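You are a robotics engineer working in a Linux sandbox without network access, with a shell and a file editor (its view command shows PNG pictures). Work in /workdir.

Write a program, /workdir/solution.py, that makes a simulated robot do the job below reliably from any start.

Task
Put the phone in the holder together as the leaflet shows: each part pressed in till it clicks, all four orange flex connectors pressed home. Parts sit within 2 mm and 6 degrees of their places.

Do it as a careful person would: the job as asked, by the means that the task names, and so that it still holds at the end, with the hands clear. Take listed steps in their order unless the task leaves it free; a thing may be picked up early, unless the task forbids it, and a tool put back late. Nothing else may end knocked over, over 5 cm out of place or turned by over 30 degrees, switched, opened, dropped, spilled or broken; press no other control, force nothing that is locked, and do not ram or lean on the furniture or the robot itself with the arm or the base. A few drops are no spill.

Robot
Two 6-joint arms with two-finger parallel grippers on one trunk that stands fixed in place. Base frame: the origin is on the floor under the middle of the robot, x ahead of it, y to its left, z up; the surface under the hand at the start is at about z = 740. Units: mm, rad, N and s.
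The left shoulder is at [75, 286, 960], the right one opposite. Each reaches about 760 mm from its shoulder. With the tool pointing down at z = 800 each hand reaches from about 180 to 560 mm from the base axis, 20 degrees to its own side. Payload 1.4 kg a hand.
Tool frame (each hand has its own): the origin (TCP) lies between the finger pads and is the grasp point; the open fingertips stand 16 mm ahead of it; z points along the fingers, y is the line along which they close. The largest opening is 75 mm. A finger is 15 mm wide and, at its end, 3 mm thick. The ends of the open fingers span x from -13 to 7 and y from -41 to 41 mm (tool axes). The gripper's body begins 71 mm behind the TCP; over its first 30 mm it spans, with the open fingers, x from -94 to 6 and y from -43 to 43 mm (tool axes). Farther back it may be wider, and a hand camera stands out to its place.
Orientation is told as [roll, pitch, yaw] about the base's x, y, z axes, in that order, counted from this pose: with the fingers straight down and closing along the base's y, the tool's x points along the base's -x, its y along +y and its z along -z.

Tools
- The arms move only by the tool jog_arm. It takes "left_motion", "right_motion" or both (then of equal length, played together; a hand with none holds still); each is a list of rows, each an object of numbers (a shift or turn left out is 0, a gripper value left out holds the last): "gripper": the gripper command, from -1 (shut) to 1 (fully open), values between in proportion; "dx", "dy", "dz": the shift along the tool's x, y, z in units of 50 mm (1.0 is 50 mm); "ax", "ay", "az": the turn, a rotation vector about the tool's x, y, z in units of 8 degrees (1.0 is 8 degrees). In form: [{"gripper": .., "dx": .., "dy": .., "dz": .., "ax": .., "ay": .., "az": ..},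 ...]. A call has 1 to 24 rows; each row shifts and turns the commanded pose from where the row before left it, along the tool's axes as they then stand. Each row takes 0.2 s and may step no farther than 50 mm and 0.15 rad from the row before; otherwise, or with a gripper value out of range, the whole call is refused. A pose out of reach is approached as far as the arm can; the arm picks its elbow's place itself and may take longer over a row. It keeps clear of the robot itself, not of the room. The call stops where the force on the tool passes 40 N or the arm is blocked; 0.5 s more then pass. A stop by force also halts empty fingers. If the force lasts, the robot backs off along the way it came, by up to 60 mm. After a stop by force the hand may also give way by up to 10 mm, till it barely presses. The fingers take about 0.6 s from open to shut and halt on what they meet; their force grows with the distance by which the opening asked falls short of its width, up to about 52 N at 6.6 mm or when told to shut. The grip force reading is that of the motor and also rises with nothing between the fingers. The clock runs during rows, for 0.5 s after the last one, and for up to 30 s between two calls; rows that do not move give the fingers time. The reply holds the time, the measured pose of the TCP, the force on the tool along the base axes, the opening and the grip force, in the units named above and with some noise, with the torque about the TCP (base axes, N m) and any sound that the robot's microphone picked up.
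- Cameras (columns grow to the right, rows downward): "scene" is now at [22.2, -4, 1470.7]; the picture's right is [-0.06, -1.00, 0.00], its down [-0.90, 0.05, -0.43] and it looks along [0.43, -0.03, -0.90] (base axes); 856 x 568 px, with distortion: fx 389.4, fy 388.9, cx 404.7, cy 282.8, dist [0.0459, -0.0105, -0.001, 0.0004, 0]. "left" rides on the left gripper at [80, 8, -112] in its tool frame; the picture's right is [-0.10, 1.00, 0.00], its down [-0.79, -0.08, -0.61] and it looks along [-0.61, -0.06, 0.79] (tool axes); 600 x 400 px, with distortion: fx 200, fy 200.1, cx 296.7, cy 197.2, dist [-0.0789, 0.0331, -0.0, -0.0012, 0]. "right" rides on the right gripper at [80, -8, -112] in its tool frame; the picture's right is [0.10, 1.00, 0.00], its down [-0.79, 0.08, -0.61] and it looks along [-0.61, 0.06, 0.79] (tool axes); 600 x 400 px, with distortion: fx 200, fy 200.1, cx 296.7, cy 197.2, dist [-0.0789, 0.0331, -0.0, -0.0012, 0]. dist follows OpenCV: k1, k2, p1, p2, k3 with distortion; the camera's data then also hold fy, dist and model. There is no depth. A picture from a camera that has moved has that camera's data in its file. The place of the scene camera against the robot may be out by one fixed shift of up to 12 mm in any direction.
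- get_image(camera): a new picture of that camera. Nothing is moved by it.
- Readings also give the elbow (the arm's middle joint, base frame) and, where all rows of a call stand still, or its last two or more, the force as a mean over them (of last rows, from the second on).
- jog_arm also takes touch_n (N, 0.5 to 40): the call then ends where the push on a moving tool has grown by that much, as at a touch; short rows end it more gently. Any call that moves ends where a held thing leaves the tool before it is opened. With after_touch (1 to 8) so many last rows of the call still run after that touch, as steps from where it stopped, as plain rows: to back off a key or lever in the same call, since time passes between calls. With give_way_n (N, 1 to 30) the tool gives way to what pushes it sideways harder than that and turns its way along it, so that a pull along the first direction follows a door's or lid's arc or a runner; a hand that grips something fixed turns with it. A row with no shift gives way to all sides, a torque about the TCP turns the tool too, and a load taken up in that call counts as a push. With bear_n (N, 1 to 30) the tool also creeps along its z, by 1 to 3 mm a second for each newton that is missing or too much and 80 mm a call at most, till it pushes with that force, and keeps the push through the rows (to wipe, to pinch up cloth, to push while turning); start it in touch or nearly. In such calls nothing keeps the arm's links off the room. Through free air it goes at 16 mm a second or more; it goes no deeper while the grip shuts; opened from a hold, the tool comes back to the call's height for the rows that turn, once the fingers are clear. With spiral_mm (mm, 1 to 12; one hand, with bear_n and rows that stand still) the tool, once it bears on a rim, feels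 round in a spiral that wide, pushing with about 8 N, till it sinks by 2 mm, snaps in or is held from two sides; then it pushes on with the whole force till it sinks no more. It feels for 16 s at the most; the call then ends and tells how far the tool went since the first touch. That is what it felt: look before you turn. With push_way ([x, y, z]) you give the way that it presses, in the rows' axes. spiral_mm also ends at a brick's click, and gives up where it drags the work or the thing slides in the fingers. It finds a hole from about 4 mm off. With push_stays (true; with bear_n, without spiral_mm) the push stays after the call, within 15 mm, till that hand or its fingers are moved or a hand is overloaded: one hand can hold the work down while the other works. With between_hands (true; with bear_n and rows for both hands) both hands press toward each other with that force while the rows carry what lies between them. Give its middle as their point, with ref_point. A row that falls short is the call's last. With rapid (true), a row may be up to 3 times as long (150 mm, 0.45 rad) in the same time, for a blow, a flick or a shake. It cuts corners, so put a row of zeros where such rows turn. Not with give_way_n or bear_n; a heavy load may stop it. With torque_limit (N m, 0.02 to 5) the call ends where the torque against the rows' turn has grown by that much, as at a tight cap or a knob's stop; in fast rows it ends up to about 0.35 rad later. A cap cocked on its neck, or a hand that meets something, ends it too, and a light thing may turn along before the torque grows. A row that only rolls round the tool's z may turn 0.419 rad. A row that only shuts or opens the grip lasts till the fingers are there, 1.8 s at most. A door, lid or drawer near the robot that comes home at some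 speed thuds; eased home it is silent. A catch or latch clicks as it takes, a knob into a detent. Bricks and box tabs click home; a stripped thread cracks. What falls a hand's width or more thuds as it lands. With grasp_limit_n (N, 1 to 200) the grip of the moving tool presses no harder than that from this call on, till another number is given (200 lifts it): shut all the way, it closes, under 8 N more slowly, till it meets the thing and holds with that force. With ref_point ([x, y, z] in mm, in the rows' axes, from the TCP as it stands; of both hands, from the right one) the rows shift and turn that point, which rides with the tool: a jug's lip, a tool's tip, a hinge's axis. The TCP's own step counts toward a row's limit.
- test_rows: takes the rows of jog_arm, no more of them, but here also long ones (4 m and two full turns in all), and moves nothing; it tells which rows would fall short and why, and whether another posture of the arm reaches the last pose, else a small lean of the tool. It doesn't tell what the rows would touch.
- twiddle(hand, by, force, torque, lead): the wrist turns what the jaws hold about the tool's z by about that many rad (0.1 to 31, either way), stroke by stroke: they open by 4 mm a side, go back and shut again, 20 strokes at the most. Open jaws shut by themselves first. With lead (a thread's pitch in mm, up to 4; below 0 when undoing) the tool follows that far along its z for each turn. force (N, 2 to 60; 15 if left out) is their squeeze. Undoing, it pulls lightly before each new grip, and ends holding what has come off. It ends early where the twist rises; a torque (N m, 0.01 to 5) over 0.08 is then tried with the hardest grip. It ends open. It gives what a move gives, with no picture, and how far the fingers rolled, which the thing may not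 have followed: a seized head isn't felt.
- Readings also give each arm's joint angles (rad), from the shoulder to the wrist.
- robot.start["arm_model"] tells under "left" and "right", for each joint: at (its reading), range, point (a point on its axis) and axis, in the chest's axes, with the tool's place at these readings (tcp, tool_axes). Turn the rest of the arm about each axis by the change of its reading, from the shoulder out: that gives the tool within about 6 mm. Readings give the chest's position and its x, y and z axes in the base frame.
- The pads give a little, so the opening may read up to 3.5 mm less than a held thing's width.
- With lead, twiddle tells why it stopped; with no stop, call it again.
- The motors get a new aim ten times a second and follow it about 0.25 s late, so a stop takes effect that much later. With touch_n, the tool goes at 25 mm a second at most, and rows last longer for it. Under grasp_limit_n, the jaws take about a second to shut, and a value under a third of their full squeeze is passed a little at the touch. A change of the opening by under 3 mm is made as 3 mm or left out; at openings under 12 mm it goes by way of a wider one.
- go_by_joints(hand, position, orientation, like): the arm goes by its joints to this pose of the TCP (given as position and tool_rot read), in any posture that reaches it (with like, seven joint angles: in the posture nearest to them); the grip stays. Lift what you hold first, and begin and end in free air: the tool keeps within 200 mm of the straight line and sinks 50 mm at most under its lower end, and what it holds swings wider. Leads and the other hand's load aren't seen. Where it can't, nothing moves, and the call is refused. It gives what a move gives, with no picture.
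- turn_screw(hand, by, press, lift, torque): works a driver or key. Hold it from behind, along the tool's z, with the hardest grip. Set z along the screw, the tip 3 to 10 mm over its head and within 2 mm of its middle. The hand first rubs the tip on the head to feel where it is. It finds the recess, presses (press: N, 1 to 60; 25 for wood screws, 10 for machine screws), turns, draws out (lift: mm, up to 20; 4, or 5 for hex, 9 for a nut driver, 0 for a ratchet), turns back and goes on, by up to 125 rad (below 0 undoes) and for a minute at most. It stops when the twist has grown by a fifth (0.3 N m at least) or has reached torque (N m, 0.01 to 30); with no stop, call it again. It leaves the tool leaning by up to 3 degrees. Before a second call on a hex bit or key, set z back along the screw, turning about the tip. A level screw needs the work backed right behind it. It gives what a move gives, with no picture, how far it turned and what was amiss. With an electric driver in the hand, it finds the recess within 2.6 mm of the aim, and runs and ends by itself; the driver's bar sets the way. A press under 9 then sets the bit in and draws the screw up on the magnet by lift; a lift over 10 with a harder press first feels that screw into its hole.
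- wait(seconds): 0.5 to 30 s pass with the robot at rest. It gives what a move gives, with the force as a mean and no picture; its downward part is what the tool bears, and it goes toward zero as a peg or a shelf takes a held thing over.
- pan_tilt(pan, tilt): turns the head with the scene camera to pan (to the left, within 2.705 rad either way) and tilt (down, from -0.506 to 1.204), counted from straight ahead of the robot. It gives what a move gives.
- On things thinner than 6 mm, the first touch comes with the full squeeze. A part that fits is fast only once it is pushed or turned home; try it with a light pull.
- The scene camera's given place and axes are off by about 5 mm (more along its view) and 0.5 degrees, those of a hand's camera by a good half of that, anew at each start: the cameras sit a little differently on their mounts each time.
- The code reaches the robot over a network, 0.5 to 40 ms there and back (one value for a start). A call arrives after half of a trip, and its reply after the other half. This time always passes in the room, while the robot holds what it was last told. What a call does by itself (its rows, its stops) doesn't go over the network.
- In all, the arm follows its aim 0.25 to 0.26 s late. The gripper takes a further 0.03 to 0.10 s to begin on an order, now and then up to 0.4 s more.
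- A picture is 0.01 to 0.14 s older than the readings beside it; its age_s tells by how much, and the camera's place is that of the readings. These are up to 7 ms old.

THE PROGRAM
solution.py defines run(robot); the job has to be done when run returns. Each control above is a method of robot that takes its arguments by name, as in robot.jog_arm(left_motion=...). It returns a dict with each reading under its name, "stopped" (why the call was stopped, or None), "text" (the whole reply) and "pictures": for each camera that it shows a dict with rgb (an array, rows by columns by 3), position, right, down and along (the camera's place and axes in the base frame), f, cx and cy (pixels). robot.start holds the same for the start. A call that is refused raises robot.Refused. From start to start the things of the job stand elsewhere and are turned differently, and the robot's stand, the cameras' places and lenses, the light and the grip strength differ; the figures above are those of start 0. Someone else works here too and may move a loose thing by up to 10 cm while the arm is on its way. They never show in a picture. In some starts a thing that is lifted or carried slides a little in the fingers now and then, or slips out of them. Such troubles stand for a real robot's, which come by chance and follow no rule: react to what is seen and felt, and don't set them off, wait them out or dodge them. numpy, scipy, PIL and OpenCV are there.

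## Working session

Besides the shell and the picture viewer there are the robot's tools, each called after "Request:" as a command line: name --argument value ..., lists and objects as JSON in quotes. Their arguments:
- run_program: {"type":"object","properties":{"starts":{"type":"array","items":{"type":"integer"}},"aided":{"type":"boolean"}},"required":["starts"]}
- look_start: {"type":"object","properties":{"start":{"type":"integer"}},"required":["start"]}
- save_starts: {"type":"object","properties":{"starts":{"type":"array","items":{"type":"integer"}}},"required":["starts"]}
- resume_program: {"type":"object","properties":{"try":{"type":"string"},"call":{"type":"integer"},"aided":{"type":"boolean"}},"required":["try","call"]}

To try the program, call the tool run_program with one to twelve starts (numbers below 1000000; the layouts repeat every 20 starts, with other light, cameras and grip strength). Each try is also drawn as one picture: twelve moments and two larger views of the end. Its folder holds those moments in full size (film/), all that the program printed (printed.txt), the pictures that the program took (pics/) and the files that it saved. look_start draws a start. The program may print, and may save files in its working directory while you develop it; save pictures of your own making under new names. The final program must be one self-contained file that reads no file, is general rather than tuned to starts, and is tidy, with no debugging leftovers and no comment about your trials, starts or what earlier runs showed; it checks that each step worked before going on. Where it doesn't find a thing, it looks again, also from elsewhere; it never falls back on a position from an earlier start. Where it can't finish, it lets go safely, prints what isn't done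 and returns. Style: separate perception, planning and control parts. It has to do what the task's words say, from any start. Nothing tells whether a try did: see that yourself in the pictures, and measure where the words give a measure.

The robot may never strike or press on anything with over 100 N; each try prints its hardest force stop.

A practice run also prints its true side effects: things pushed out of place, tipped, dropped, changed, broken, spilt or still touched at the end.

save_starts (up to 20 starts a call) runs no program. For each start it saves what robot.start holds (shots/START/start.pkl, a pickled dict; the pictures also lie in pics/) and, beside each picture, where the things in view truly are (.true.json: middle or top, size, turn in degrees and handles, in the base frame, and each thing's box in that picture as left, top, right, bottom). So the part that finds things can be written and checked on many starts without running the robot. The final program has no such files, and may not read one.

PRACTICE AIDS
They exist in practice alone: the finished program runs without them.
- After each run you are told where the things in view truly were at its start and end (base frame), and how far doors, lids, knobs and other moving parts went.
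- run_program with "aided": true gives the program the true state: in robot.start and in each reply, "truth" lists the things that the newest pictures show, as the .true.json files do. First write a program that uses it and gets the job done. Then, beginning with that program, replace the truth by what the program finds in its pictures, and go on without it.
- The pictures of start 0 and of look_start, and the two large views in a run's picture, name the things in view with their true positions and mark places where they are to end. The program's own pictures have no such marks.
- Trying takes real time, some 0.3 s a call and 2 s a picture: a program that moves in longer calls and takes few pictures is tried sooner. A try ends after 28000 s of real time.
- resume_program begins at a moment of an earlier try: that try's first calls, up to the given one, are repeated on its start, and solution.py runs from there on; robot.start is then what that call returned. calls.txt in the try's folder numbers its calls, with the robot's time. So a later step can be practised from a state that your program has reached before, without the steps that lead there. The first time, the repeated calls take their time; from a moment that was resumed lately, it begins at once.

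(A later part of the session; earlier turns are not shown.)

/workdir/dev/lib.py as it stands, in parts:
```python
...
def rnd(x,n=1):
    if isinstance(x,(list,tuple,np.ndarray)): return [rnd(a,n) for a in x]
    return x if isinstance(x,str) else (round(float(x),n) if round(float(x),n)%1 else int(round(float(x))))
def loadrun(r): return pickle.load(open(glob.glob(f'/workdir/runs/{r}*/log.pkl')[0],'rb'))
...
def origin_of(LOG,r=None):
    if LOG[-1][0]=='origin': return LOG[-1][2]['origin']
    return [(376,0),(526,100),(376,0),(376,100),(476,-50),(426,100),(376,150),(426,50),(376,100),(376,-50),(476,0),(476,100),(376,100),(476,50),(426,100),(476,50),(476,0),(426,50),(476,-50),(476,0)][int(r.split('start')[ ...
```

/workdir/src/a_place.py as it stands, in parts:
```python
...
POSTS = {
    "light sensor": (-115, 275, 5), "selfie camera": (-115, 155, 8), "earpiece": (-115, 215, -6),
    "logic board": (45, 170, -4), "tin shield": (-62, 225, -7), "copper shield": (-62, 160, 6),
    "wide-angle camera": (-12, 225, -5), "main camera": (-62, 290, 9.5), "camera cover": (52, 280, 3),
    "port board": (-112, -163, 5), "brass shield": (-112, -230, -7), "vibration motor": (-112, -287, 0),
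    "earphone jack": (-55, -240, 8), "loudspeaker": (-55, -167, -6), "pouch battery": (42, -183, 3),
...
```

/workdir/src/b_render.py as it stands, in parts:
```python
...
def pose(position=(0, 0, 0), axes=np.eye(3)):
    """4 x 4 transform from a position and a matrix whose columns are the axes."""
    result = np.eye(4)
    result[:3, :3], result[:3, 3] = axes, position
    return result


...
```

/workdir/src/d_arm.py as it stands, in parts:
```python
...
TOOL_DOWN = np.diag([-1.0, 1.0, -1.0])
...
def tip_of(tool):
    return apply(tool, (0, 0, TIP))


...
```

Request:
run_program --starts '[321,341,329,324,331,332,333,334,335,336,337,338]' --aided true

```text
start 321: the program ran to its end; ended at 1123 s after 607 calls; force stops 0; side effects: none; picture: runs/034_start321/film.png
truly, at the start (base frame, mm): earpiece middle [408.0, 322.0, 745.0], turned -94.0 degrees; logic board middle [571.0, 270.0, 751.0], turned -94.0 degrees; copper shield middle [449.0, 283.0, 744.0], turned -90.0 degrees; tin shield middle [488.0, 344.0, 744.0], turned -77.0 degrees; main camera middle [510.0, 294.0, 745.0], turned -62.0 degrees; port board middle [414.0, -88.0, 745.0], turned -80.0 degrees; brass shield middle [489.0, -65.0, 744.0], turned -125.0 degrees; vibration motor middle [414.0, -187.0, 752.0], turned -90.0 degrees; loudspeaker middle [487.0, -104.0, 745.0], turned -77.0 degrees; earphone jack middle [415.0, -141.0, 745.0], turned -104.0 degrees; pouch battery middle [568.0, -83.0, 752.0], turned -87.0 degrees; camera cover middle [572.0, 379.0, 750.0], turned -89.0 degrees; speaker cover middle [568.0, -187.0, 750.0], turned -94.0 degrees; round cell middle [408.0, -430.0, 752.0], turned -90.0 degrees; round cell middle [408.0, -530.0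, 752.0], turned 90.0 degrees; round cell middle [457.0, -430.0, 752.0], turned 90.0 degrees
truly, at the end (base frame, mm): logic board middle [526.0, 151.0, 758.0], turned -90.0 degrees; main camera middle [505.0, 162.0, 760.0], turned -90.0 degrees; wide-angle camera middle [504.0, 143.0, 760.0], turned -90.0 degrees; pouch battery middle [526.0, 91.0, 759.0], turned -90.0 degrees; camera cover middle [526.0, 156.0, 761.0], turned -90.0 degrees; speaker cover middle [526.0, 35.0, 761.0], turned -90.0 degrees; round cell middle [408.0, -430.0, 752.0], turned -90.0 degrees; round cell middle [457.0, -430.0, 752.0], turned 90.0 degrees; round cell middle [408.0, -530.0, 752.0], turned 90.0 degrees; round cell middle [507.0, -430.0, 752.0], turned -90.0 degrees; round cell middle [457.0, -530.0, 752.0], turned -90.0 degrees; round cell middle [507.0, -530.0, 752.0], turned 90.0 degrees; contact plate middle [588.0, -425.0, 752.0], turned -90.0 degrees; phone frame middle [526.0, 100.0, 757.0], turned -90.0 degrees; contact plate middle [588.0, -480.0, 752.0], turned -90.0 degrees
truly, parts that move: display connector turns from 0 (shut) to 125 (open) degrees: 120 at the start, -0 to 120 on the way, -0 at the end; fingerprint connector turns from 0 (shut) to 125 (open) degrees: 120 at the start, -0 to 120 on the way, -0 at the end; pouch battery connector turns from 0 (shut) to 125 (open) degrees: 95 at the start, 95 to 95 on the way, 95 at the end; port connector turns from 0 (shut) to 125 (open) degrees: 120 at the start, 120 to 120 on the way, 120 at the end
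567 c284 p46 put port boa [0.9 -0.3 0] [1.8 -2.1 1.1] 0.57 T[2 -1.1 2.3] y1 t2/0 1
591 c304 p48 drag port board 20
1123 c607 p86 FINAL unseen [] brass [0.2 0.3 0.9] y-4 t0 vibra [-0.4 0.3 0.6] y19 t0
done 16 4 clock 1123 calls 607 pics 87 real 1886 cpu 145

start 341: the program ran to its end; ended at 1255 s after 659 calls; force stops 0; side effects: none; picture: runs/034_start341/film.png
truly, at the start (base frame, mm): earpiece middle [408.0, 322.0, 745.0], turned -94.0 degrees; logic board middle [571.0, 270.0, 751.0], turned -94.0 degrees; copper shield middle [449.0, 283.0, 744.0], turned -90.0 degrees; tin shield middle [488.0, 344.0, 744.0], turned -77.0 degrees; main camera middle [510.0, 294.0, 745.0], turned -62.0 degrees; wide-angle camera middle [514.0, 325.0, 752.0], turned -95.0 degrees; port board middle [414.0, -88.0, 745.0], turned -80.0 degrees; brass shield middle [489.0, -65.0, 744.0], turned -125.0 degrees; vibration motor middle [414.0, -187.0, 752.0], turned -90.0 degrees; loudspeaker middle [487.0, -104.0, 745.0], turned -77.0 degrees; earphone jack middle [415.0, -141.0, 745.0], turned -104.0 degrees; pouch battery middle [568.0, -83.0, 752.0], turned -87.0 degrees; camera cover middle [572.0, 379.0, 750.0], turned -89.0 degrees; speaker cover middle [568.0, -187.0, 750.0], turned -94.0 degrees; round cell middle [408.0, -430.0, 752.0], turned -90.0 degrees; round cell middle [408.0, -530.0, 752.0], turned 90.0 degrees
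truly, at the end (base frame, mm): logic board middle [526.0, 151.0, 758.0], turned -90.0 degrees; main camera middle [505.0, 161.0, 760.0], turned -91.0 degrees; wide-angle camera middle [504.0, 143.0, 760.0], turned -89.0 degrees; pouch battery middle [526.0, 91.0, 759.0], turned -90.0 degrees; camera cover middle [526.0, 156.0, 761.0], turned -90.0 degrees; speaker cover middle [526.0, 35.0, 761.0], turned -89.0 degrees; round cell middle [408.0, -430.0, 752.0], turned -90.0 degrees; round cell middle [457.0, -430.0, 752.0], turned 90.0 degrees; round cell middle [408.0, -530.0, 752.0], turned 90.0 degrees; round cell middle [507.0, -430.0, 752.0], turned -90.0 degrees; round cell middle [457.0, -530.0, 752.0], turned -90.0 degrees; round cell middle [507.0, -530.0, 752.0], turned 90.0 degrees; contact plate middle [588.0, -425.0, 752.0], turned -90.0 degrees; phone frame middle [526.0, 100.0, 757.0], turned -90.0 degrees; contact plate middle [588.0, -480.0, 752.0], turned -90.0 degrees
truly, parts that move: display connector turns from 0 (shut) to 125 (open) degrees: 120 at the start, 120 to 120 on the way, 120 at the end; fingerprint connector turns from 0 (shut) to 125 (open) degrees: 120 at the start, -0 to 120 on the way, -0 at the end; pouch battery connector turns from 0 (shut) to 125 (open) degrees: 95 at the start, 95 to 95 on the way, 95 at the end; port connector turns from 0 (shut) to 125 (open) degrees: 120 at the start, 120 to 120 on the way, 120 at the end
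654 c329 p51 FRAME [526.0, 100.0, 758.0] 1
1012 c518 p75 FRAME [526.0, 100.0, 757.0] 0
1021 c523 p76 >> stopped in row 13 (left hand): the held thing left the tool; the commanded pose is now the measured one
1021 c523 p76 TROUBLE the left arm stopped: stopped in row 13 (left hand): the held thing left the tool; the commanded pose is now the measured one
1034 c532 p79 search pouch battery ['pouch'] [-126.2 48.5 0] T[0.2 -0.5 -0.5] y0 t0/0
1053 c542 p80 >> stopped in row 7 (left hand): the held thing left the tool; the commanded pose is now the measured one
1053 c542 p80 TROUBLE the left arm stopped: stopped in row 7 (left hand): the held thing left the tool; the commanded pose is now the measured one
1067 c551 p83 search pouch battery ['pouch'] [-122.6 48 0] T[-0.4 0 -0.5] y-0 t0/0
1255 c659 p96 FINAL unseen [] brass [0.2 0.5 0.9] y6 t0
done 16 4 clock 1255 calls 659 pics 97 real 2012 cpu 146

start 329: the program ran to its end; ended at 893 s after 514 calls; force stops 0; side effects: none; picture: runs/034_start329/film.png
truly, at the start (base frame, mm): earpiece middle [262.0, 188.0, 745.0], turned -115.0 degrees; light sensor middle [261.0, 225.0, 752.0], turned -85.0 degrees; logic board middle [425.0, 122.0, 751.0], turned -93.0 degrees; copper shield middle [364.0, 104.0, 744.0], turned -78.0 degrees; tin shield middle [313.0, 198.0, 744.0], turned -118.0 degrees; main camera middle [342.0, 143.0, 745.0], turned -66.0 degrees; port board middle [275.0, -213.0, 751.0], turned -81.0 degrees; brass shield middle [334.0, -331.0, 744.0], turned -117.0 degrees; vibration motor middle [264.0, -337.0, 752.0], turned -90.0 degrees; loudspeaker middle [346.0, -249.0, 745.0], turned -82.0 degrees; earphone jack middle [258.0, -309.0, 745.0], turned -95.0 degrees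; pouch battery middle [418.0, -233.0, 752.0], turned -87.0 degrees; camera cover middle [431.0, 229.0, 750.0], turned -90.0 degrees; speaker cover middle [418.0, -337.0, 750.0], turned -94.0 degrees; display connector middle [380.0, -22.0, 765.0], turned to 120.0 degrees (shut 0.0, open 125.0); phone frame middle [376.0, -50.0, 757.0], turned -90.0 degrees
truly, at the end (base frame, mm): logic board middle [376.0, 2.0, 758.0], turned -90.0 degrees; main camera middle [355.0, 12.0, 760.0], turned -90.0 degrees; wide-angle camera middle [354.0, -7.0, 760.0], turned -90.0 degrees; pouch battery middle [376.0, -59.0, 759.0], turned -90.0 degrees; camera cover middle [376.0, 6.0, 761.0], turned -90.0 degrees; speaker cover middle [376.0, -115.0, 761.0], turned -90.0 degrees; round cell middle [258.0, -580.0, 752.0], turned -90.0 degrees; round cell middle [307.0, -580.0, 752.0], turned 90.0 degrees; round cell middle [357.0, -580.0, 752.0], turned -90.0 degrees; phone frame middle [376.0, -50.0, 757.0], turned -90.0 degrees; contact plate middle [438.0, -575.0, 752.0], turned -90.0 degrees; round cell middle [258.0, -680.0, 752.0], turned 90.0 degrees; round cell middle [307.0, -680.0, 752.0], turned -90.0 degrees; contact plate middle [438.0, -630.0, 752.0], turned -90.0 degrees; round cell middle [357.0, -680.0, 752.0], turned 90.0 degrees
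truly, parts that move: display connector turns from 0 (shut) to 125 (open) degrees: 120 at the start, -0 to 120 on the way, -0 at the end; port connector turns from 0 (shut) to 125 (open) degrees: 120 at the start, -0 to 120 on the way, -0 at the end; fingerprint connector turns from 0 (shut) to 125 (open) degrees: 120 at the start, -0 to 120 on the way, -0 at the end; pouch battery connector turns from 0 (shut) to 125 (open) degrees: 95 at the start, -0 to 95 on the way, -0 at the end
130 c66 p16 GONE selfie camera T[-80.7 -39.4 3] y37 t0/0
893 c514 p79 FINAL unseen []
done 16 4 clock 893 calls 514 pics 80 real 1469 cpu 104

start 324: the program ran to its end; ended at 1077 s after 604 calls; force stops 0; side effects: none; picture: runs/034_start324/film.png
truly, at the start (base frame, mm): earpiece middle [446.0, 214.0, 745.0], turned -120.0 degrees; logic board middle [515.0, 121.0, 751.0], turned -98.0 degrees; copper shield middle [403.0, 110.0, 749.0], turned -82.0 degrees; tin shield middle [438.0, 141.0, 744.0], turned -84.0 degrees; main camera middle [502.0, 171.0, 745.0], turned -65.0 degrees; port board middle [364.0, -223.0, 752.0], turned -80.0 degrees; brass shield middle [368.0, -306.0, 744.0], turned -129.0 degrees; vibration motor middle [364.0, -337.0, 752.0], turned -90.0 degrees; loudspeaker middle [407.0, -234.0, 745.0], turned -80.0 degrees; earphone jack middle [420.0, -321.0, 745.0], turned -67.0 degrees; pouch battery middle [518.0, -233.0, 752.0], turned -87.0 degrees; camera cover middle [528.0, 230.0, 750.0], turned -87.0 degrees; speaker cover middle [518.0, -337.0, 750.0], turned -94.0 degrees; phone frame middle [476.0, -50.0, 757.0], turned -90.0 degrees; display connector middle [480.0, -22.0, 765.0], turned to 120.0 degrees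 (shut 0.0, open 125.0); round cell middle [358.0, -580.0, 752.0], turned -90.0 degrees
truly, at the end (base frame, mm): logic board middle [476.0, 1.0, 758.0], turned -90.0 degrees; main camera middle [455.0, 11.0, 760.0], turned -86.0 degrees; wide-angle camera middle [454.0, -7.0, 760.0], turned -90.0 degrees; pouch battery middle [476.0, -59.0, 759.0], turned -90.0 degrees; camera cover middle [476.0, 6.0, 761.0], turned -90.0 degrees; speaker cover middle [476.0, -115.0, 761.0], turned -90.0 degrees; round cell middle [358.0, -580.0, 752.0], turned -90.0 degrees; round cell middle [408.0, -580.0, 752.0], turned 90.0 degrees; round cell middle [458.0, -580.0, 752.0], turned -90.0 degrees; round cell middle [358.0, -680.0, 752.0], turned 90.0 degrees; round cell middle [408.0, -680.0, 752.0], turned -90.0 degrees; contact plate middle [538.0, -575.0, 752.0], turned -90.0 degrees; phone frame middle [476.0, -50.0, 757.0], turned -90.0 degrees; round cell middle [458.0, -680.0, 752.0], turned 90.0 degrees
truly, parts that move: display connector turns from 0 (shut) to 125 (open) degrees: 120 at the start, 120 to 120 on the way, 120 at the end; fingerprint connector turns from 0 (shut) to 125 (open) degrees: 120 at the start, 120 to 120 on the way, 120 at the end; pouch battery connector turns from 0 (shut) to 125 (open) degrees: 95 at the start, 95 to 95 on the way, 95 at the end; port connector turns from 0 (shut) to 125 (open) degrees: 120 at the start, -0 to 120 on the way, -0 at the end
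211 c109 p25 put earpiece [-0.1 0.1 0] [2.9 -1 -1.2] 0.88 T[2.9 -0.8 1.6] y-1 t1/0 2
222 c113 p26 GONE earpiece T[0 0.2 0.4] y0 t1/0
222 c113 p26 TROUBLE the earpiece is no longer where it was
251 c126 p29 search earpiece ['earpi'] [23 74.8 18.2] T[0 0.2 0.2] y-0 t1/0
1077 c604 p94 FINAL unseen [] earpi [-0.1 0.2 0.6] y3 t0 main  [-0.7 0 -0.2] y4 t0
done 16 4 clock 1077 calls 604 pics 95 real 1791 cpu 143

start 331: the program ran to its end; ended at 1172 s after 603 calls; force stops 0; side effects: none; picture: runs/034_start331/film.png
truly, at the start (base frame, mm): earpiece middle [417.0, 381.0, 748.0], turned -122.0 degrees; light sensor middle [361.0, 375.0, 752.0], turned -85.0 degrees; logic board middle [521.0, 270.0, 751.0], turned -94.0 degrees; copper shield middle [416.0, 260.0, 751.0], turned -61.0 degrees; tin shield middle [438.0, 298.0, 744.0], turned -82.0 degrees; main camera middle [460.0, 389.0, 745.0], turned -58.0 degrees; port board middle [365.0, -56.0, 752.0], turned -83.0 degrees; brass shield middle [430.0, -174.0, 744.0], turned -73.0 degrees; vibration motor middle [364.0, -187.0, 752.0], turned -90.0 degrees; loudspeaker middle [433.0, -78.0, 745.0], turned -104.0 degrees; pouch battery middle [515.0, -88.0, 752.0], turned -88.0 degrees; camera cover middle [528.0, 380.0, 750.0], turned -87.0 degrees; speaker cover middle [518.0, -187.0, 750.0], turned -94.0 degrees; round cell middle [358.0, -430.0, 752.0], turned -90.0 degrees; phone frame middle [476.0, 100.0, 757.0], turned -90.0 degrees; round cell middle [408.0, -430.0, 752.0], turned 90.0 degrees
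truly, at the end (base frame, mm): logic board middle [476.0, 152.0, 758.0], turned -90.0 degrees; main camera middle [456.0, 162.0, 760.0], turned -90.0 degrees; wide-angle camera middle [454.0, 144.0, 760.0], turned -89.0 degrees; pouch battery middle [476.0, 92.0, 759.0], turned -90.0 degrees; camera cover middle [476.0, 157.0, 761.0], turned -90.0 degrees; speaker cover middle [476.0, 35.0, 761.0], turned -90.0 degrees; round cell middle [358.0, -430.0, 752.0], turned -90.0 degrees; round cell middle [408.0, -430.0, 752.0], turned 90.0 degrees; round cell middle [358.0, -530.0, 752.0], turned 90.0 degrees; round cell middle [458.0, -430.0, 752.0], turned -90.0 degrees; round cell middle [408.0, -530.0, 752.0], turned -90.0 degrees; round cell middle [458.0, -530.0, 752.0], turned 90.0 degrees; contact plate middle [538.0, -425.0, 752.0], turned -90.0 degrees; phone frame middle [476.0, 100.0, 757.0], turned -90.0 degrees; contact plate middle [538.0, -480.0, 752.0], turned -90.0 degrees; contact plate middle [538.0, -535.0, 752.0], turned -90.0 degrees
truly, parts that move: display connector turns from 0 (shut) to 125 (open) degrees: 120 at the start, -0 to 120 on the way, -0 at the end; fingerprint connector turns from 0 (shut) to 125 (open) degrees: 120 at the start, -0 to 120 on the way, -0 at the end; port connector turns from 0 (shut) to 125 (open) degrees: 120 at the start, -0 to 120 on the way, -0 at the end; pouch battery connector turns from 0 (shut) to 125 (open) degrees: 95 at the start, -0 to 95 on the way, -0 at the end
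186 c93 p21 GONE earpiece T[0.4 0.3 -0.1] y-3 t38/43
186 c93 p21 TROUBLE the earpiece is no longer where it was
209 c104 p24 search earpiece ['earpi'] [-58.9 280.9 3] T?
240 c111 p26 GONE earpiece T[0.9 0 0.2] y-7 t38/42
240 c111 p26 TROUBLE the earpiece is no longer where it was
262 c121 p29 search earpiece ['earpi'] [-59.7 281.5 6.7] T?
284 c123 p30 GONE earpiece T[0.6 0.5 0] y-6 t38/36
284 c123 p30 TROUBLE the earpiece is no longer where it was
304 c133 p33 search earpiece ['earpi'] [-59.7 281.5 6.8] T?
322 c135 p34 GONE earpiece T[0.5 0.4 -0] y-6 t38/36
322 c135 p34 TROUBLE the earpiece is no longer where it was
342 c145 p37 search earpiece ['earpi'] [-59.2 281.4 7.7] T?
421 c174 p44 put earpiece [0.1 -0.5 0] [-0.2 -0.4 -5.8] 0.89 T[-0.1 0.2 1.6] y-6 t1/0 2
1172 c603 p105 FINAL unseen [] earpi [-0.1 0.2 0.6] y-6 t0
done 16 4 clock 1172 calls 603 pics 106 real 1910 cpu 198

start 332: the program ran to its end; ended at 1036 s after 573 calls; force stops 0; side effects: none; picture: runs/034_start332/film.png
truly, at the start (base frame, mm): earpiece middle [261.0, 342.0, 745.0], turned -116.0 degrees; light sensor middle [314.0, 388.0, 752.0], turned -81.0 degrees; logic board middle [421.0, 270.0, 751.0], turned -94.0 degrees; copper shield middle [363.0, 270.0, 744.0], turned -75.0 degrees; tin shield middle [290.0, 360.0, 744.0], turned -87.0 degrees; main camera middle [409.0, 318.0, 745.0], turned -87.0 degrees; wide-angle camera middle [364.0, 325.0, 752.0], turned -95.0 degrees; port board middle [268.0, -60.0, 752.0], turned -81.0 degrees; brass shield middle [269.0, -148.0, 744.0], turned -114.0 degrees; vibration motor middle [264.0, -187.0, 752.0], turned -90.0 degrees; loudspeaker middle [333.0, -65.0, 748.0], turned -91.0 degrees; earphone jack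 middle [345.0, -129.0, 745.0], turned -67.0 degrees; pouch battery middle [418.0, -83.0, 752.0], turned -87.0 degrees; camera cover middle [432.0, 378.0, 750.0], turned -87.0 degrees; speaker cover middle [418.0, -187.0, 750.0], turned -94.0 degrees; phone frame middle [376.0, 100.0, 757.0], turned -90.0 degrees
truly, at the end (base frame, mm): logic board middle [376.0, 152.0, 758.0], turned -90.0 degrees; main camera middle [356.0, 162.0, 760.0], turned -89.0 degrees; wide-angle camera middle [354.0, 143.0, 760.0], turned -90.0 degrees; pouch battery middle [376.0, 91.0, 759.0], turned -90.0 degrees; camera cover middle [376.0, 156.0, 761.0], turned -89.0 degrees; speaker cover middle [376.0, 35.0, 761.0], turned -90.0 degrees; round cell middle [258.0, -430.0, 752.0], turned -90.0 degrees; round cell middle [307.0, -430.0, 752.0], turned 90.0 degrees; round cell middle [357.0, -430.0, 752.0], turned -90.0 degrees; round cell middle [258.0, -530.0, 752.0], turned 90.0 degrees; round cell middle [307.0, -530.0, 752.0], turned -90.0 degrees; contact plate middle [438.0, -425.0, 752.0], turned -90.0 degrees; round cell middle [357.0, -530.0, 752.0], turned 90.0 degrees; contact plate middle [438.0, -480.0, 752.0], turned -90.0 degrees; phone frame middle [376.0, 100.0, 757.0], turned -90.0 degrees; contact plate middle [438.0, -535.0, 752.0], turned -90.0 degrees
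truly, parts that move: display connector turns from 0 (shut) to 125 (open) degrees: 120 at the start, -0 to 120 on the way, -0 at the end; pouch battery connector turns from 0 (shut) to 125 (open) degrees: 95 at the start, -0 to 95 on the way, -0 at the end; port connector turns from 0 (shut) to 125 (open) degrees: 120 at the start, 120 to 120 on the way, 120 at the end; fingerprint connector turns from 0 (shut) to 125 (open) degrees: -0 at the start, -0 to -0 on the way, -0 at the end
696 c370 p53 >> right hand out of reach, approached as far as the arm can: row 8 (row 8: the arm would meet the robot's body; short by 17.0 mm and 0.017 rad)
718 c382 p55 TROUBLE the right arm fell short
1036 c573 p78 FINAL unseen [] vibra [0.6 0.3 0.6] y-9 t0
done 16 4 clock 1036 calls 573 pics 79 real 1775 cpu 121

start 333: the program ran to its end; ended at 1038 s after 585 calls; force stops 0; side effects: none; picture: runs/034_start333/film.png
truly, at the start (base frame, mm): logic board middle [521.0, 220.0, 751.0], turned -94.0 degrees; copper shield middle [434.0, 237.0, 744.0], turned -92.0 degrees; tin shield middle [359.0, 294.0, 744.0], turned -104.0 degrees; main camera middle [464.0, 310.0, 745.0], turned -88.0 degrees; port board middle [381.0, -111.0, 749.0], turned -89.0 degrees; brass shield middle [423.0, -158.0, 744.0], turned -75.0 degrees; vibration motor middle [364.0, -237.0, 752.0], turned -90.0 degrees; loudspeaker middle [437.0, -113.0, 745.0], turned -103.0 degrees; earphone jack middle [395.0, -162.0, 745.0], turned -98.0 degrees; pouch battery middle [518.0, -133.0, 752.0], turned -87.0 degrees; camera cover middle [528.0, 330.0, 750.0], turned -87.0 degrees; speaker cover middle [518.0, -237.0, 750.0], turned -94.0 degrees; round cell middle [358.0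, -480.0, 752.0], turned -90.0 degrees; round cell middle [407.0, -480.0, 752.0], turned 90.0 degrees; round cell middle [358.0, -580.0, 752.0], turned 90.0 degrees; round cell middle [457.0, -480.0, 752.0], turned -90.0 degrees
truly, at the end (base frame, mm): logic board middle [476.0, 102.0, 758.0], turned -89.0 degrees; main camera middle [455.0, 111.0, 760.0], turned -89.0 degrees; wide-angle camera middle [454.0, 93.0, 760.0], turned -88.0 degrees; pouch battery middle [476.0, 41.0, 759.0], turned -90.0 degrees; camera cover middle [476.0, 106.0, 761.0], turned -90.0 degrees; speaker cover middle [476.0, -15.0, 761.0], turned -90.0 degrees; round cell middle [358.0, -480.0, 752.0], turned -90.0 degrees; round cell middle [407.0, -480.0, 752.0], turned 90.0 degrees; round cell middle [457.0, -480.0, 752.0], turned -90.0 degrees; round cell middle [358.0, -580.0, 752.0], turned 90.0 degrees; round cell middle [407.0, -580.0, 752.0], turned -90.0 degrees; round cell middle [457.0, -580.0, 752.0], turned 90.0 degrees; contact plate middle [538.0, -475.0, 752.0], turned -90.0 degrees; contact plate middle [538.0, -530.0, 752.0], turned -90.0 degrees; phone frame middle [476.0, 50.0, 757.0], turned -90.0 degrees; contact plate middle [538.0, -585.0, 752.0], turned -90.0 degrees
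truly, parts that move: fingerprint connector turns from 0 (shut) to 125 (open) degrees: 120 at the start, -0 to 120 on the way, -0 at the end; display connector turns from 0 (shut) to 125 (open) degrees: 120 at the start, 120 to 120 on the way, 120 at the end
625 c334 p55 put vibratio [0 -0.1 0] [-1.9 -1.2 0] 0.83 T[-2.4 -0.7 1.6] y1 t1/0 2
1038 c585 p86 FINAL unseen [] vibra [0.6 0.3 0.6] y3 t0
done 16 4 clock 1038 calls 585 pics 87 real 1727 cpu 139

start 334: the program ran to its end; ended at 951 s after 531 calls; force stops 0; side effects: none; picture: runs/034_start334/film.png
truly, at the start (base frame, mm): earpiece middle [416.0, 381.0, 745.0], turned -88.0 degrees; light sensor middle [311.0, 375.0, 752.0], turned -85.0 degrees; logic board middle [471.0, 270.0, 751.0], turned -94.0 degrees; copper shield middle [358.0, 277.0, 744.0], turned -90.0 degrees; tin shield middle [471.0, 323.0, 744.0], turned -123.0 degrees; main camera middle [338.0, 401.0, 745.0], turned -82.0 degrees; port board middle [314.0, -60.0, 752.0], turned -81.0 degrees; brass shield middle [405.0, -186.0, 744.0], turned -105.0 degrees; vibration motor middle [314.0, -187.0, 752.0], turned -90.0 degrees; loudspeaker middle [409.0, -86.0, 745.0], turned -105.0 degrees; earphone jack middle [350.0, -90.0, 745.0], turned -67.0 degrees; pouch battery middle [468.0, -83.0, 752.0], turned -87.0 degrees; camera cover middle [478.0, 380.0, 750.0], turned -87.0 degrees; speaker cover middle [471.0, -182.0, 750.0], turned -89.0 degrees; display connector middle [431.0, 128.0, 765.0], turned to 120.0 degrees (shut 0.0, open 125.0); phone frame middle [426.0, 100.0, 757.0], turned -90.0 degrees
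truly, at the end (base frame, mm): logic board middle [426.0, 151.0, 758.0], turned -90.0 degrees; main camera middle [406.0, 161.0, 760.0], turned -90.0 degrees; wide-angle camera middle [404.0, 142.0, 760.0], turned -90.0 degrees; pouch battery middle [426.0, 91.0, 759.0], turned -90.0 degrees; camera cover middle [426.0, 156.0, 761.0], turned -90.0 degrees; speaker cover middle [426.0, 35.0, 761.0], turned -90.0 degrees; round cell middle [308.0, -430.0, 752.0], turned -90.0 degrees; round cell middle [357.0, -430.0, 752.0], turned 90.0 degrees; round cell middle [407.0, -430.0, 752.0], turned -90.0 degrees; round cell middle [308.0, -530.0, 752.0], turned 90.0 degrees; round cell middle [357.0, -530.0, 752.0], turned -90.0 degrees; round cell middle [407.0, -530.0, 752.0], turned 90.0 degrees; contact plate middle [488.0, -425.0, 752.0], turned -90.0 degrees; contact plate middle [488.0, -480.0, 752.0], turned -90.0 degrees; phone frame middle [426.0, 100.0, 757.0], turned -90.0 degrees; contact plate middle [488.0, -535.0, 752.0], turned -90.0 degrees
truly, parts that move: display connector turns from 0 (shut) to 125 (open) degrees: 120 at the start, -0 to 120 on the way, -0 at the end; fingerprint connector turns from 0 (shut) to 125 (open) degrees: 120 at the start, -0 to 120 on the way, -0 at the end; pouch battery connector turns from 0 (shut) to 125 (open) degrees: 95 at the start, 95 to 95 on the way, 95 at the end; port connector turns from 0 (shut) to 125 (open) degrees: 120 at the start, 120 to 120 on the way, 120 at the end
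352 c194 p34 >> stopped in row 5 (left hand): the held thing left the tool; the commanded pose is now the measured one
352 c194 p34 TROUBLE the left arm stopped: stopped in row 5 (left hand): the held thing left the tool; the commanded pose is now the measured one
366 c203 p37 search main camera ['main '] [-88 301.5 3] T[0 0.5 -0.2] y0 t0/0
769 c423 p67 >> stopped in row 15 (left hand): the held thing left the tool; the commanded pose is now the measured one
769 c423 p67 TROUBLE the left arm stopped: stopped in row 15 (left hand): the held thing left the tool; the commanded pose is now the measured one
786 c433 p70 search pouch battery ['pouch'] [-3 -4.2 19.2] T[-0.1 -0.7 0.3] y-0 t3/3
951 c531 p82 FINAL unseen [] earph [0.4 0.2 0.1] y3 t0
done 16 4 clock 951 calls 531 pics 83 real 1614 cpu 131

start 335: the program ran to its end; ended at 952 s after 533 calls; force stops 0; side effects: none; picture: runs/034_start335/film.png
truly, at the start (base frame, mm): logic board middle [525.0, 216.0, 751.0], turned -91.0 degrees; copper shield middle [469.0, 211.0, 744.0], turned -88.0 degrees; tin shield middle [402.0, 283.0, 744.0], turned -79.0 degrees; main camera middle [388.0, 341.0, 745.0], turned -85.0 degrees; port board middle [364.0, -113.0, 752.0], turned -85.0 degrees; brass shield middle [452.0, -101.0, 744.0], turned -103.0 degrees; vibration motor middle [364.0, -237.0, 752.0], turned -90.0 degrees; loudspeaker middle [447.0, -151.0, 745.0], turned -80.0 degrees; earphone jack middle [360.0, -154.0, 745.0], turned -102.0 degrees; pouch battery middle [518.0, -133.0, 752.0], turned -87.0 degrees; camera cover middle [524.0, 320.0, 750.0], turned -82.0 degrees; speaker cover middle [466.0, -235.0, 748.0], turned -98.0 degrees; phone frame middle [476.0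, 50.0, 757.0], turned -90.0 degrees; round cell middle [358.0, -480.0, 752.0], turned -90.0 degrees
truly, at the end (base frame, mm): logic board middle [476.0, 102.0, 758.0], turned -90.0 degrees; main camera middle [456.0, 112.0, 760.0], turned -90.0 degrees; wide-angle camera middle [454.0, 93.0, 760.0], turned -90.0 degrees; pouch battery middle [476.0, 42.0, 759.0], turned -90.0 degrees; camera cover middle [476.0, 107.0, 761.0], turned -90.0 degrees; speaker cover middle [476.0, -15.0, 761.0], turned -90.0 degrees; round cell middle [358.0, -480.0, 752.0], turned -90.0 degrees; round cell middle [408.0, -480.0, 752.0], turned 90.0 degrees; round cell middle [458.0, -480.0, 752.0], turned -90.0 degrees; round cell middle [358.0, -580.0, 752.0], turned 90.0 degrees; round cell middle [408.0, -580.0, 752.0], turned -90.0 degrees; round cell middle [458.0, -580.0, 752.0], turned 90.0 degrees; contact plate middle [538.0, -475.0, 752.0], turned -90.0 degrees; contact plate middle [538.0, -530.0, 752.0], turned -90.0 degrees; phone frame middle [476.0, 50.0, 757.0], turned -90.0 degrees; contact plate middle [538.0, -585.0, 752.0], turned -90.0 degrees
truly, parts that move: display connector turns from 0 (shut) to 125 (open) degrees: 120 at the start, 120 to 120 on the way, 120 at the end; fingerprint connector turns from 0 (shut) to 125 (open) degrees: 120 at the start, 120 to 120 on the way, 120 at the end
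952 c533 p76 FINAL unseen []
done 16 4 clock 952 calls 533 pics 77 real 1596 cpu 127

start 336: the program ran to its end; ended at 927 s after 519 calls; force stops 0; side effects: none; picture: runs/034_start336/film.png
truly, at the start (base frame, mm): earpiece middle [388.0, 190.0, 745.0], turned -81.0 degrees; logic board middle [523.0, 173.0, 751.0], turned -107.0 degrees; copper shield middle [462.0, 155.0, 744.0], turned -78.0 degrees; tin shield middle [422.0, 192.0, 744.0], turned -91.0 degrees; main camera middle [457.0, 288.0, 745.0], turned -83.0 degrees; port board middle [366.0, -163.0, 752.0], turned -79.0 degrees; brass shield middle [369.0, -246.0, 744.0], turned -129.0 degrees; vibration motor middle [364.0, -287.0, 752.0], turned -90.0 degrees; loudspeaker middle [440.0, -176.0, 745.0], turned -80.0 degrees; pouch battery middle [518.0, -183.0, 752.0], turned -87.0 degrees; camera cover middle [534.0, 270.0, 750.0], turned -83.0 degrees; speaker cover middle [518.0, -287.0, 750.0], turned -94.0 degrees; phone frame middle [476.0, 0.0, 757.0], turned -90.0 degrees; display connector middle [481.0, 28.0, 765.0], turned to 120.0 degrees (shut 0.0, open 125.0); phone leaflet middle [691.0, -97.0, 873.0], turned -88.0 degrees
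truly, at the end (base frame, mm): logic board middle [476.0, 52.0, 758.0], turned -90.0 degrees; main camera middle [455.0, 62.0, 760.0], turned -89.0 degrees; wide-angle camera middle [454.0, 43.0, 760.0], turned -90.0 degrees; pouch battery middle [476.0, -9.0, 759.0], turned -90.0 degrees; camera cover middle [476.0, 56.0, 761.0], turned -90.0 degrees; speaker cover middle [476.0, -65.0, 761.0], turned -90.0 degrees; round cell middle [358.0, -530.0, 752.0], turned -90.0 degrees; round cell middle [407.0, -530.0, 752.0], turned 90.0 degrees; round cell middle [457.0, -530.0, 752.0], turned -90.0 degrees; round cell middle [358.0, -630.0, 752.0], turned 90.0 degrees; round cell middle [407.0, -630.0, 752.0], turned -90.0 degrees; contact plate middle [538.0, -525.0, 752.0], turned -90.0 degrees; round cell middle [457.0, -630.0, 752.0], turned 90.0 degrees; contact plate middle [538.0, -580.0, 752.0], turned -90.0 degrees
truly, parts that move: display connector turns from 0 (shut) to 125 (open) degrees: 120 at the start, 120 to 120 on the way, 120 at the end; fingerprint connector turns from 0 (shut) to 125 (open) degrees: 120 at the start, 120 to 120 on the way, 120 at the end; pouch battery connector turns from 0 (shut) to 125 (open) degrees: 95 at the start, 95 to 95 on the way, 95 at the end; port connector turns from 0 (shut) to 125 (open) degrees: 120 at the start, 120 to 120 on the way, 120 at the end
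927 c519 p84 FINAL unseen []
done 16 4 clock 927 calls 519 pics 85 real 1580 cpu 117

start 337: the program ran to its end; ended at 1071 s after 611 calls; force stops 0; side effects: none; picture: runs/034_start337/film.png
truly, at the start (base frame, mm): earpiece middle [356.0, 197.0, 745.0], turned -87.0 degrees; light sensor middle [311.0, 325.0, 752.0], turned -85.0 degrees; logic board middle [473.0, 219.0, 751.0], turned -102.0 degrees; copper shield middle [413.0, 213.0, 744.0], turned -79.0 degrees; tin shield middle [330.0, 246.0, 744.0], turned -79.0 degrees; main camera middle [395.0, 336.0, 745.0], turned -89.0 degrees; wide-angle camera middle [414.0, 275.0, 752.0], turned -95.0 degrees; port board middle [314.0, -113.0, 752.0], turned -85.0 degrees; brass shield middle [395.0, -244.0, 744.0], turned -110.0 degrees; loudspeaker middle [408.0, -105.0, 745.0], turned -91.0 degrees; pouch battery middle [468.0, -133.0, 752.0], turned -87.0 degrees; camera cover middle [478.0, 330.0, 750.0], turned -87.0 degrees; speaker cover middle [468.0, -237.0, 750.0], turned -94.0 degrees; phone frame middle [426.0, 50.0, 757.0], turned -90.0 degrees; round cell middle [308.0, -480.0, 752.0], turned -90.0 degrees; round cell middle [357.0, -480.0, 752.0], turned 90.0 degrees
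truly, at the end (base frame, mm): logic board middle [426.0, 102.0, 758.0], turned -90.0 degrees; main camera middle [406.0, 112.0, 760.0], turned -90.0 degrees; wide-angle camera middle [404.0, 93.0, 760.0], turned -89.0 degrees; pouch battery middle [426.0, 41.0, 759.0], turned -90.0 degrees; camera cover middle [426.0, 106.0, 761.0], turned -90.0 degrees; speaker cover middle [426.0, -15.0, 761.0], turned -90.0 degrees; round cell middle [308.0, -480.0, 752.0], turned -90.0 degrees; round cell middle [357.0, -480.0, 752.0], turned 90.0 degrees; round cell middle [407.0, -480.0, 752.0], turned -90.0 degrees; round cell middle [308.0, -580.0, 752.0], turned 90.0 degrees; round cell middle [357.0, -580.0, 752.0], turned -90.0 degrees; contact plate middle [488.0, -475.0, 752.0], turned -90.0 degrees; round cell middle [407.0, -580.0, 752.0], turned 90.0 degrees; contact plate middle [488.0, -530.0, 752.0], turned -90.0 degrees; phone frame middle [426.0, 50.0, 757.0], turned -90.0 degrees; contact plate middle [488.0, -585.0, 752.0], turned -90.0 degrees
truly, parts that move: display connector turns from 0 (shut) to 125 (open) degrees: 120 at the start, 120 to 120 on the way, 120 at the end; fingerprint connector turns from 0 (shut) to 125 (open) degrees: 120 at the start, 120 to 120 on the way, 120 at the end; pouch battery connector turns from 0 (shut) to 125 (open) degrees: 95 at the start, 95 to 95 on the way, 95 at the end; port connector turns from 0 (shut) to 125 (open) degrees: 120 at the start, 120 to 120 on the way, 120 at the end
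225 c118 p22 put earpiece [0.6 -0.3 0] [0.9 0 36.8] 0.76 T[0.9 0.2 2.6] y39 t6/0 2
266 c140 p26 put earpiece [0.6 -0.7 0] [2.3 0.7 -1] 0.90 T[2.9 1.2 1.6] y-2 t1/0 2
297 c162 p27 drag earpiece 22
765 c414 p63 GONE loudspeaker T[-11.3 -28.1 0.2] y-1 t0/0
1071 c611 p84 FINAL unseen []
done 16 4 clock 1071 calls 611 pics 85 real 1767 cpu 107

start 338: the program ran to its end; ended at 354 s after 192 calls; force stops 3, the hardest at 40 N; side effects: ph sensor is still touched; picture: runs/034_start338/film.png
truly, at the start (base frame, mm): earpiece middle [404.0, 203.0, 745.0], turned -83.0 degrees; light sensor middle [361.0, 225.0, 752.0], turned -85.0 degrees; logic board middle [521.0, 120.0, 751.0], turned -94.0 degrees; copper shield middle [419.0, 129.0, 744.0], turned -75.0 degrees; tin shield middle [370.0, 196.0, 744.0], turned -107.0 degrees; main camera middle [392.0, 229.0, 745.0], turned -83.0 degrees; wide-angle camera middle [464.0, 175.0, 752.0], turned -95.0 degrees; port board middle [372.0, -211.0, 752.0], turned -84.0 degrees; brass shield middle [386.0, -286.0, 744.0], turned -78.0 degrees; vibration motor middle [364.0, -337.0, 752.0], turned -90.0 degrees; loudspeaker middle [457.0, -225.0, 745.0], turned -97.0 degrees; pouch battery middle [518.0, -233.0, 752.0], turned -87.0 degrees; camera cover middle [532.0, 224.0, 750.0], turned -89.0 degrees; speaker cover middle [523.0, -337.0, 750.0], turned -96.0 degrees; phone frame middle [476.0, -50.0, 757.0], turned -90.0 degrees; display connector middle [480.0, -22.0, 765.0], turned to 120.0 degrees (shut 0.0, open 125.0)
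truly, at the end (base frame, mm): selfie camera middle [476.0, 26.0, 759.0], turned -89.0 degrees; earpiece middle [496.0, 26.0, 759.0], turned -87.0 degrees; light sensor middle [457.0, 26.0, 759.0], turned -90.0 degrees; logic board middle [476.0, 1.0, 758.0], turned -90.0 degrees; copper shield middle [476.0, 7.0, 761.0], turned -90.0 degrees; tin shield middle [497.0, 8.0, 760.0], turned -91.0 degrees; main camera middle [392.0, 229.0, 745.0], turned -83.0 degrees; port board middle [372.0, -211.0, 752.0], turned -84.0 degrees; brass shield middle [386.0, -286.0, 744.0], turned -78.0 degrees; loudspeaker middle [457.0, -225.0, 745.0], turned -97.0 degrees; pouch battery middle [518.0, -233.0, 752.0], turned -87.0 degrees; camera cover middle [532.0, 224.0, 750.0], turned -89.0 degrees; speaker cover middle [523.0, -337.0, 750.0], turned -96.0 degrees; fingerprint connector middle [466.0, -22.0, 765.0], turned to 120.0 degrees (shut 0.0, open 125.0); display connector middle [480.0, -22.0, 765.0], turned to 120.0 degrees (shut 0.0, open 125.0); phone frame middle [476.0, -50.0, 757.0], turned -90.0 degrees
truly, parts that move: display connector turns from 0 (shut) to 125 (open) degrees: 120 at the start, 120 to 120 on the way, 120 at the end; fingerprint connector turns from 0 (shut) to 125 (open) degrees: 120 at the start, 120 to 120 on the way, 120 at the end
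352 c189 p34 >> stopped in row 19 (left hand): the force on the tool passed its limit at 40 N (the readings are from after the stop); the commanded pose is now 
352 c189 p34 TROUBLE the left arm stopped: stopped in row 19 (left hand): the force on the tool passed its limit at 40 N (the readings are from after the stop);
353 c190 p34 >> stopped in row 2 (left hand): the force on the tool passed its limit at 40 N (the readings are from after the stop); the commanded pose is now t
Stopped: the left arm stopped: stopped in row 2 (left hand): the force on the tool passed its limit at 40 N (the readings are from after the stop); the commanded pose is now the measured one. Not done: copper shield, wide-angle camera, main camera, port board, brass shield, vibration motor, earphone jack, loudspeaker, display connector, fingerprint connector, port connector, pouch battery, battery connector, speaker cover, camera cover.
354 c191 p34 >> stopped in row 2 (left hand): the force on the tool passed its limit at 40 N (the readings are from after the stop); the commanded pose is now t
354 c192 p34 FINAL unseen ['coppe', 'wide-', 'main ', 'port ', 'brass', 'vibra', 'earph', 'louds', 'pouch', 'speak', 'camer'] earpi [-0.1 0.2 0.6] y3 t0
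done 5 0 clock 354 calls 192 pics 35 real 715 cpu 57
```

```bash
cd /workdir && tail -12 runs/034_start338/notes.txt | cut -c1-220; cd dev; python - <<'E'
from lib import *
LOG,PICS=loadrun('034_start338'); O=np.r_[origin_of(LOG),740]
for c in range(182,193):
    n,kw,o=LOG[c-1]
    if n!='jog_arm': print(c,n); continue
    s='left'; T=pose(o[s+'_position'],Rotation.from_euler('xyz',o[s+'_tool_rot']).as_matrix()@TOOL_DOWN)
    print(c,len(kw['left_motion']),rnd(tip_of(T)-O),o[s+'_tool_rot'],o[s+'_force'],o['left_gripper_width'],o[s+'_joint angles'],o['left_elbow'],o.get('heard'))
names={}
for n,kw,o in LOG:
    for t in o.get('truth') or []: names[t['name']]=t
print([ (n,t['centre'],t.get('size')) for n,t in names.items() if n not in POSTS and 'connector' not in n])
E
ls /workdir/runs/034_start338 /workdir/runs/034_start338/film
```

```text
298 c158 p30 held [0.4 0.1 -0.1 -0.1 0.6 -0.1] T[-0.8 0 0.3] y-0 t3/0
308 c165 p31 put tin shie [0 0 -0] [0.3 0.2 2.5] 0.92 T[-0.2 0.6 1.9] y-0 t0/0 1
315 c170 p31 press tin shie True [3.7 -1.7 15.9] [28.2 58.3 25.5] [-1.2 2.6 -6] l 0.29 n 3
324 c174 p32 hover copper s [-57.4 178.2 3] [0.1 -0.5 0 0.1] 0.97 T[0.4 0.8 0] y-0 t0/0
328 c177 p32 grip l [-0.7 0 0.4] 19.4 20.0 lean -0.2 yaw -74.3 n 3
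334 c180 p33 held [-0.5 0.7 0.1 0.9 0 0.4] T[0.3 -0.1 0.6] y0 t0/0
345 c187 p34 put copper s [-0.2 0 0] [0.2 0 -0.4] 0.92 T[0 -0.3 1.9] y-0 t0/0 1
352 c189 p34 >> stopped in row 19 (left hand): the force on the tool passed its limit at 40 N (the readings are from after the stop); the commanded pose is now the measured one
352 c189 p34 TROUBLE the left arm stopped: stopped in row 19 (left hand): the force on the tool passed its limit at 40 N (the readings are from after the stop); the commanded pose is now the measured one
353 c190 p34 >> stopped in row 2 (left hand): the force on the tool passed its limit at 40 N (the readings are from after the stop); the commanded pose is now the measured one
354 c191 p34 >> stopped in row 2 (left hand): the force on the tool passed its limit at 40 N (the readings are from after the stop); the commanded pose is now the measured one
354 c192 p34 FINAL unseen ['coppe', 'wide-', 'main ', 'port ', 'brass', 'vibra', 'earph', 'louds', 'pouch', 'speak', 'camer'] earpi [-0.1 0.2 0.6] y3 t0
182 8 [-2, 46.6, 27.5] [0.054, -0.188, -1.548] [0.2, 0.6, 2.0] 19.4 [0.658, 1.086, 0.0, 0.948, 0.948, 1.459, -0.876] [260.0, 145.0, 1083.1] None
183 8 [-2.8, 47, 26.7] [0.056, -0.181, -1.545] [3.7, -2.3, 0.2] 19.4 [0.661, 1.084, 0.0, 0.956, 0.942, 1.466, -0.869] [260.1, 145.0, 1084.1] None
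184 1 [-2.3, 46.4, 26.6] [0.063, -0.181, -1.546] [-5.6, 4.2, 0.4] 24.1 [0.663, 1.084, 0.0, 0.956, 0.939, 1.471, -0.869] [259.8, 144.2, 1084.1] None
185 8 [-4, 47.9, 36.9] [0.051, -0.182, -1.548] [-0.7, 1.2, -1.6] 24.1 [0.66, 1.068, 0.0, 0.944, 0.976, 1.463, -0.874] [257.9, 146.0, 1087.1] None
186 1 [-0.1, 44.8, 41.3] [0.066, -0.188, -1.544] [-0.4, 1.2, 0.4] 30.3 [0.661, 1.068, 0.0, 0.927, 0.976, 1.468, -0.869] [257.9, 146.0, 1087.1] None
187 get_image
188 1 [-3.8, 48, 37.2] [0.052, -0.178, -1.541] [9.6, -6.2, -1.4] 0.0 [0.661, 1.072, 0.0, 0.935, 0.981, 1.468, -0.867] [259.0, 145.0, 1085.9] None
189 24 [-8.2, 51.1, 38.2] [-0.045, -0.061, -0.304] [5.1, -2.6, -2.2] 0.0 [0.599, 1.346, 0.0, 0.396, 1.328, 1.546, 0.293] [289.0, 143.9, 1018.9] None
190 2 [-9.5, 53.2, 26.5] [-0.04, -0.049, -0.328] [-1.1, 0.7, -1.5] 0.0 [0.597, 1.375, 0.0, 0.382, 1.326, 1.545, 0.271] [291.0, 143.0, 1011.2] None
191 3 [-10.2, 54.7, 24.6] [-0.038, -0.042, -0.326] [5.5, -3.4, 1.2] 0.0 [0.597, 1.379, 0.0, 0.386, 1.326, 1.545, 0.271] [291.0, 143.0, 1009.9] None
192 get_image
[('phone frame', [476.0, -50.0, 757.0], [164.0, 74.0, 6.0]), ('round cell', [407.0, -580.0, 752.0], [65.0, 18.0, 18.0])]
/workdir/runs/034_start338:
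calls.txt
film
film.png
log.pkl
notes.txt
pics
printed.txt
solution.py

/workdir/runs/034_start338/film:
00_0s.png
01_17s.png
02_35s.png
03_90s.png
04_108s.png
05_128s.png
06_153s.png
07_181s.png
08_216s.png
09_274s.png
10_322s.png
11_354s.png
```

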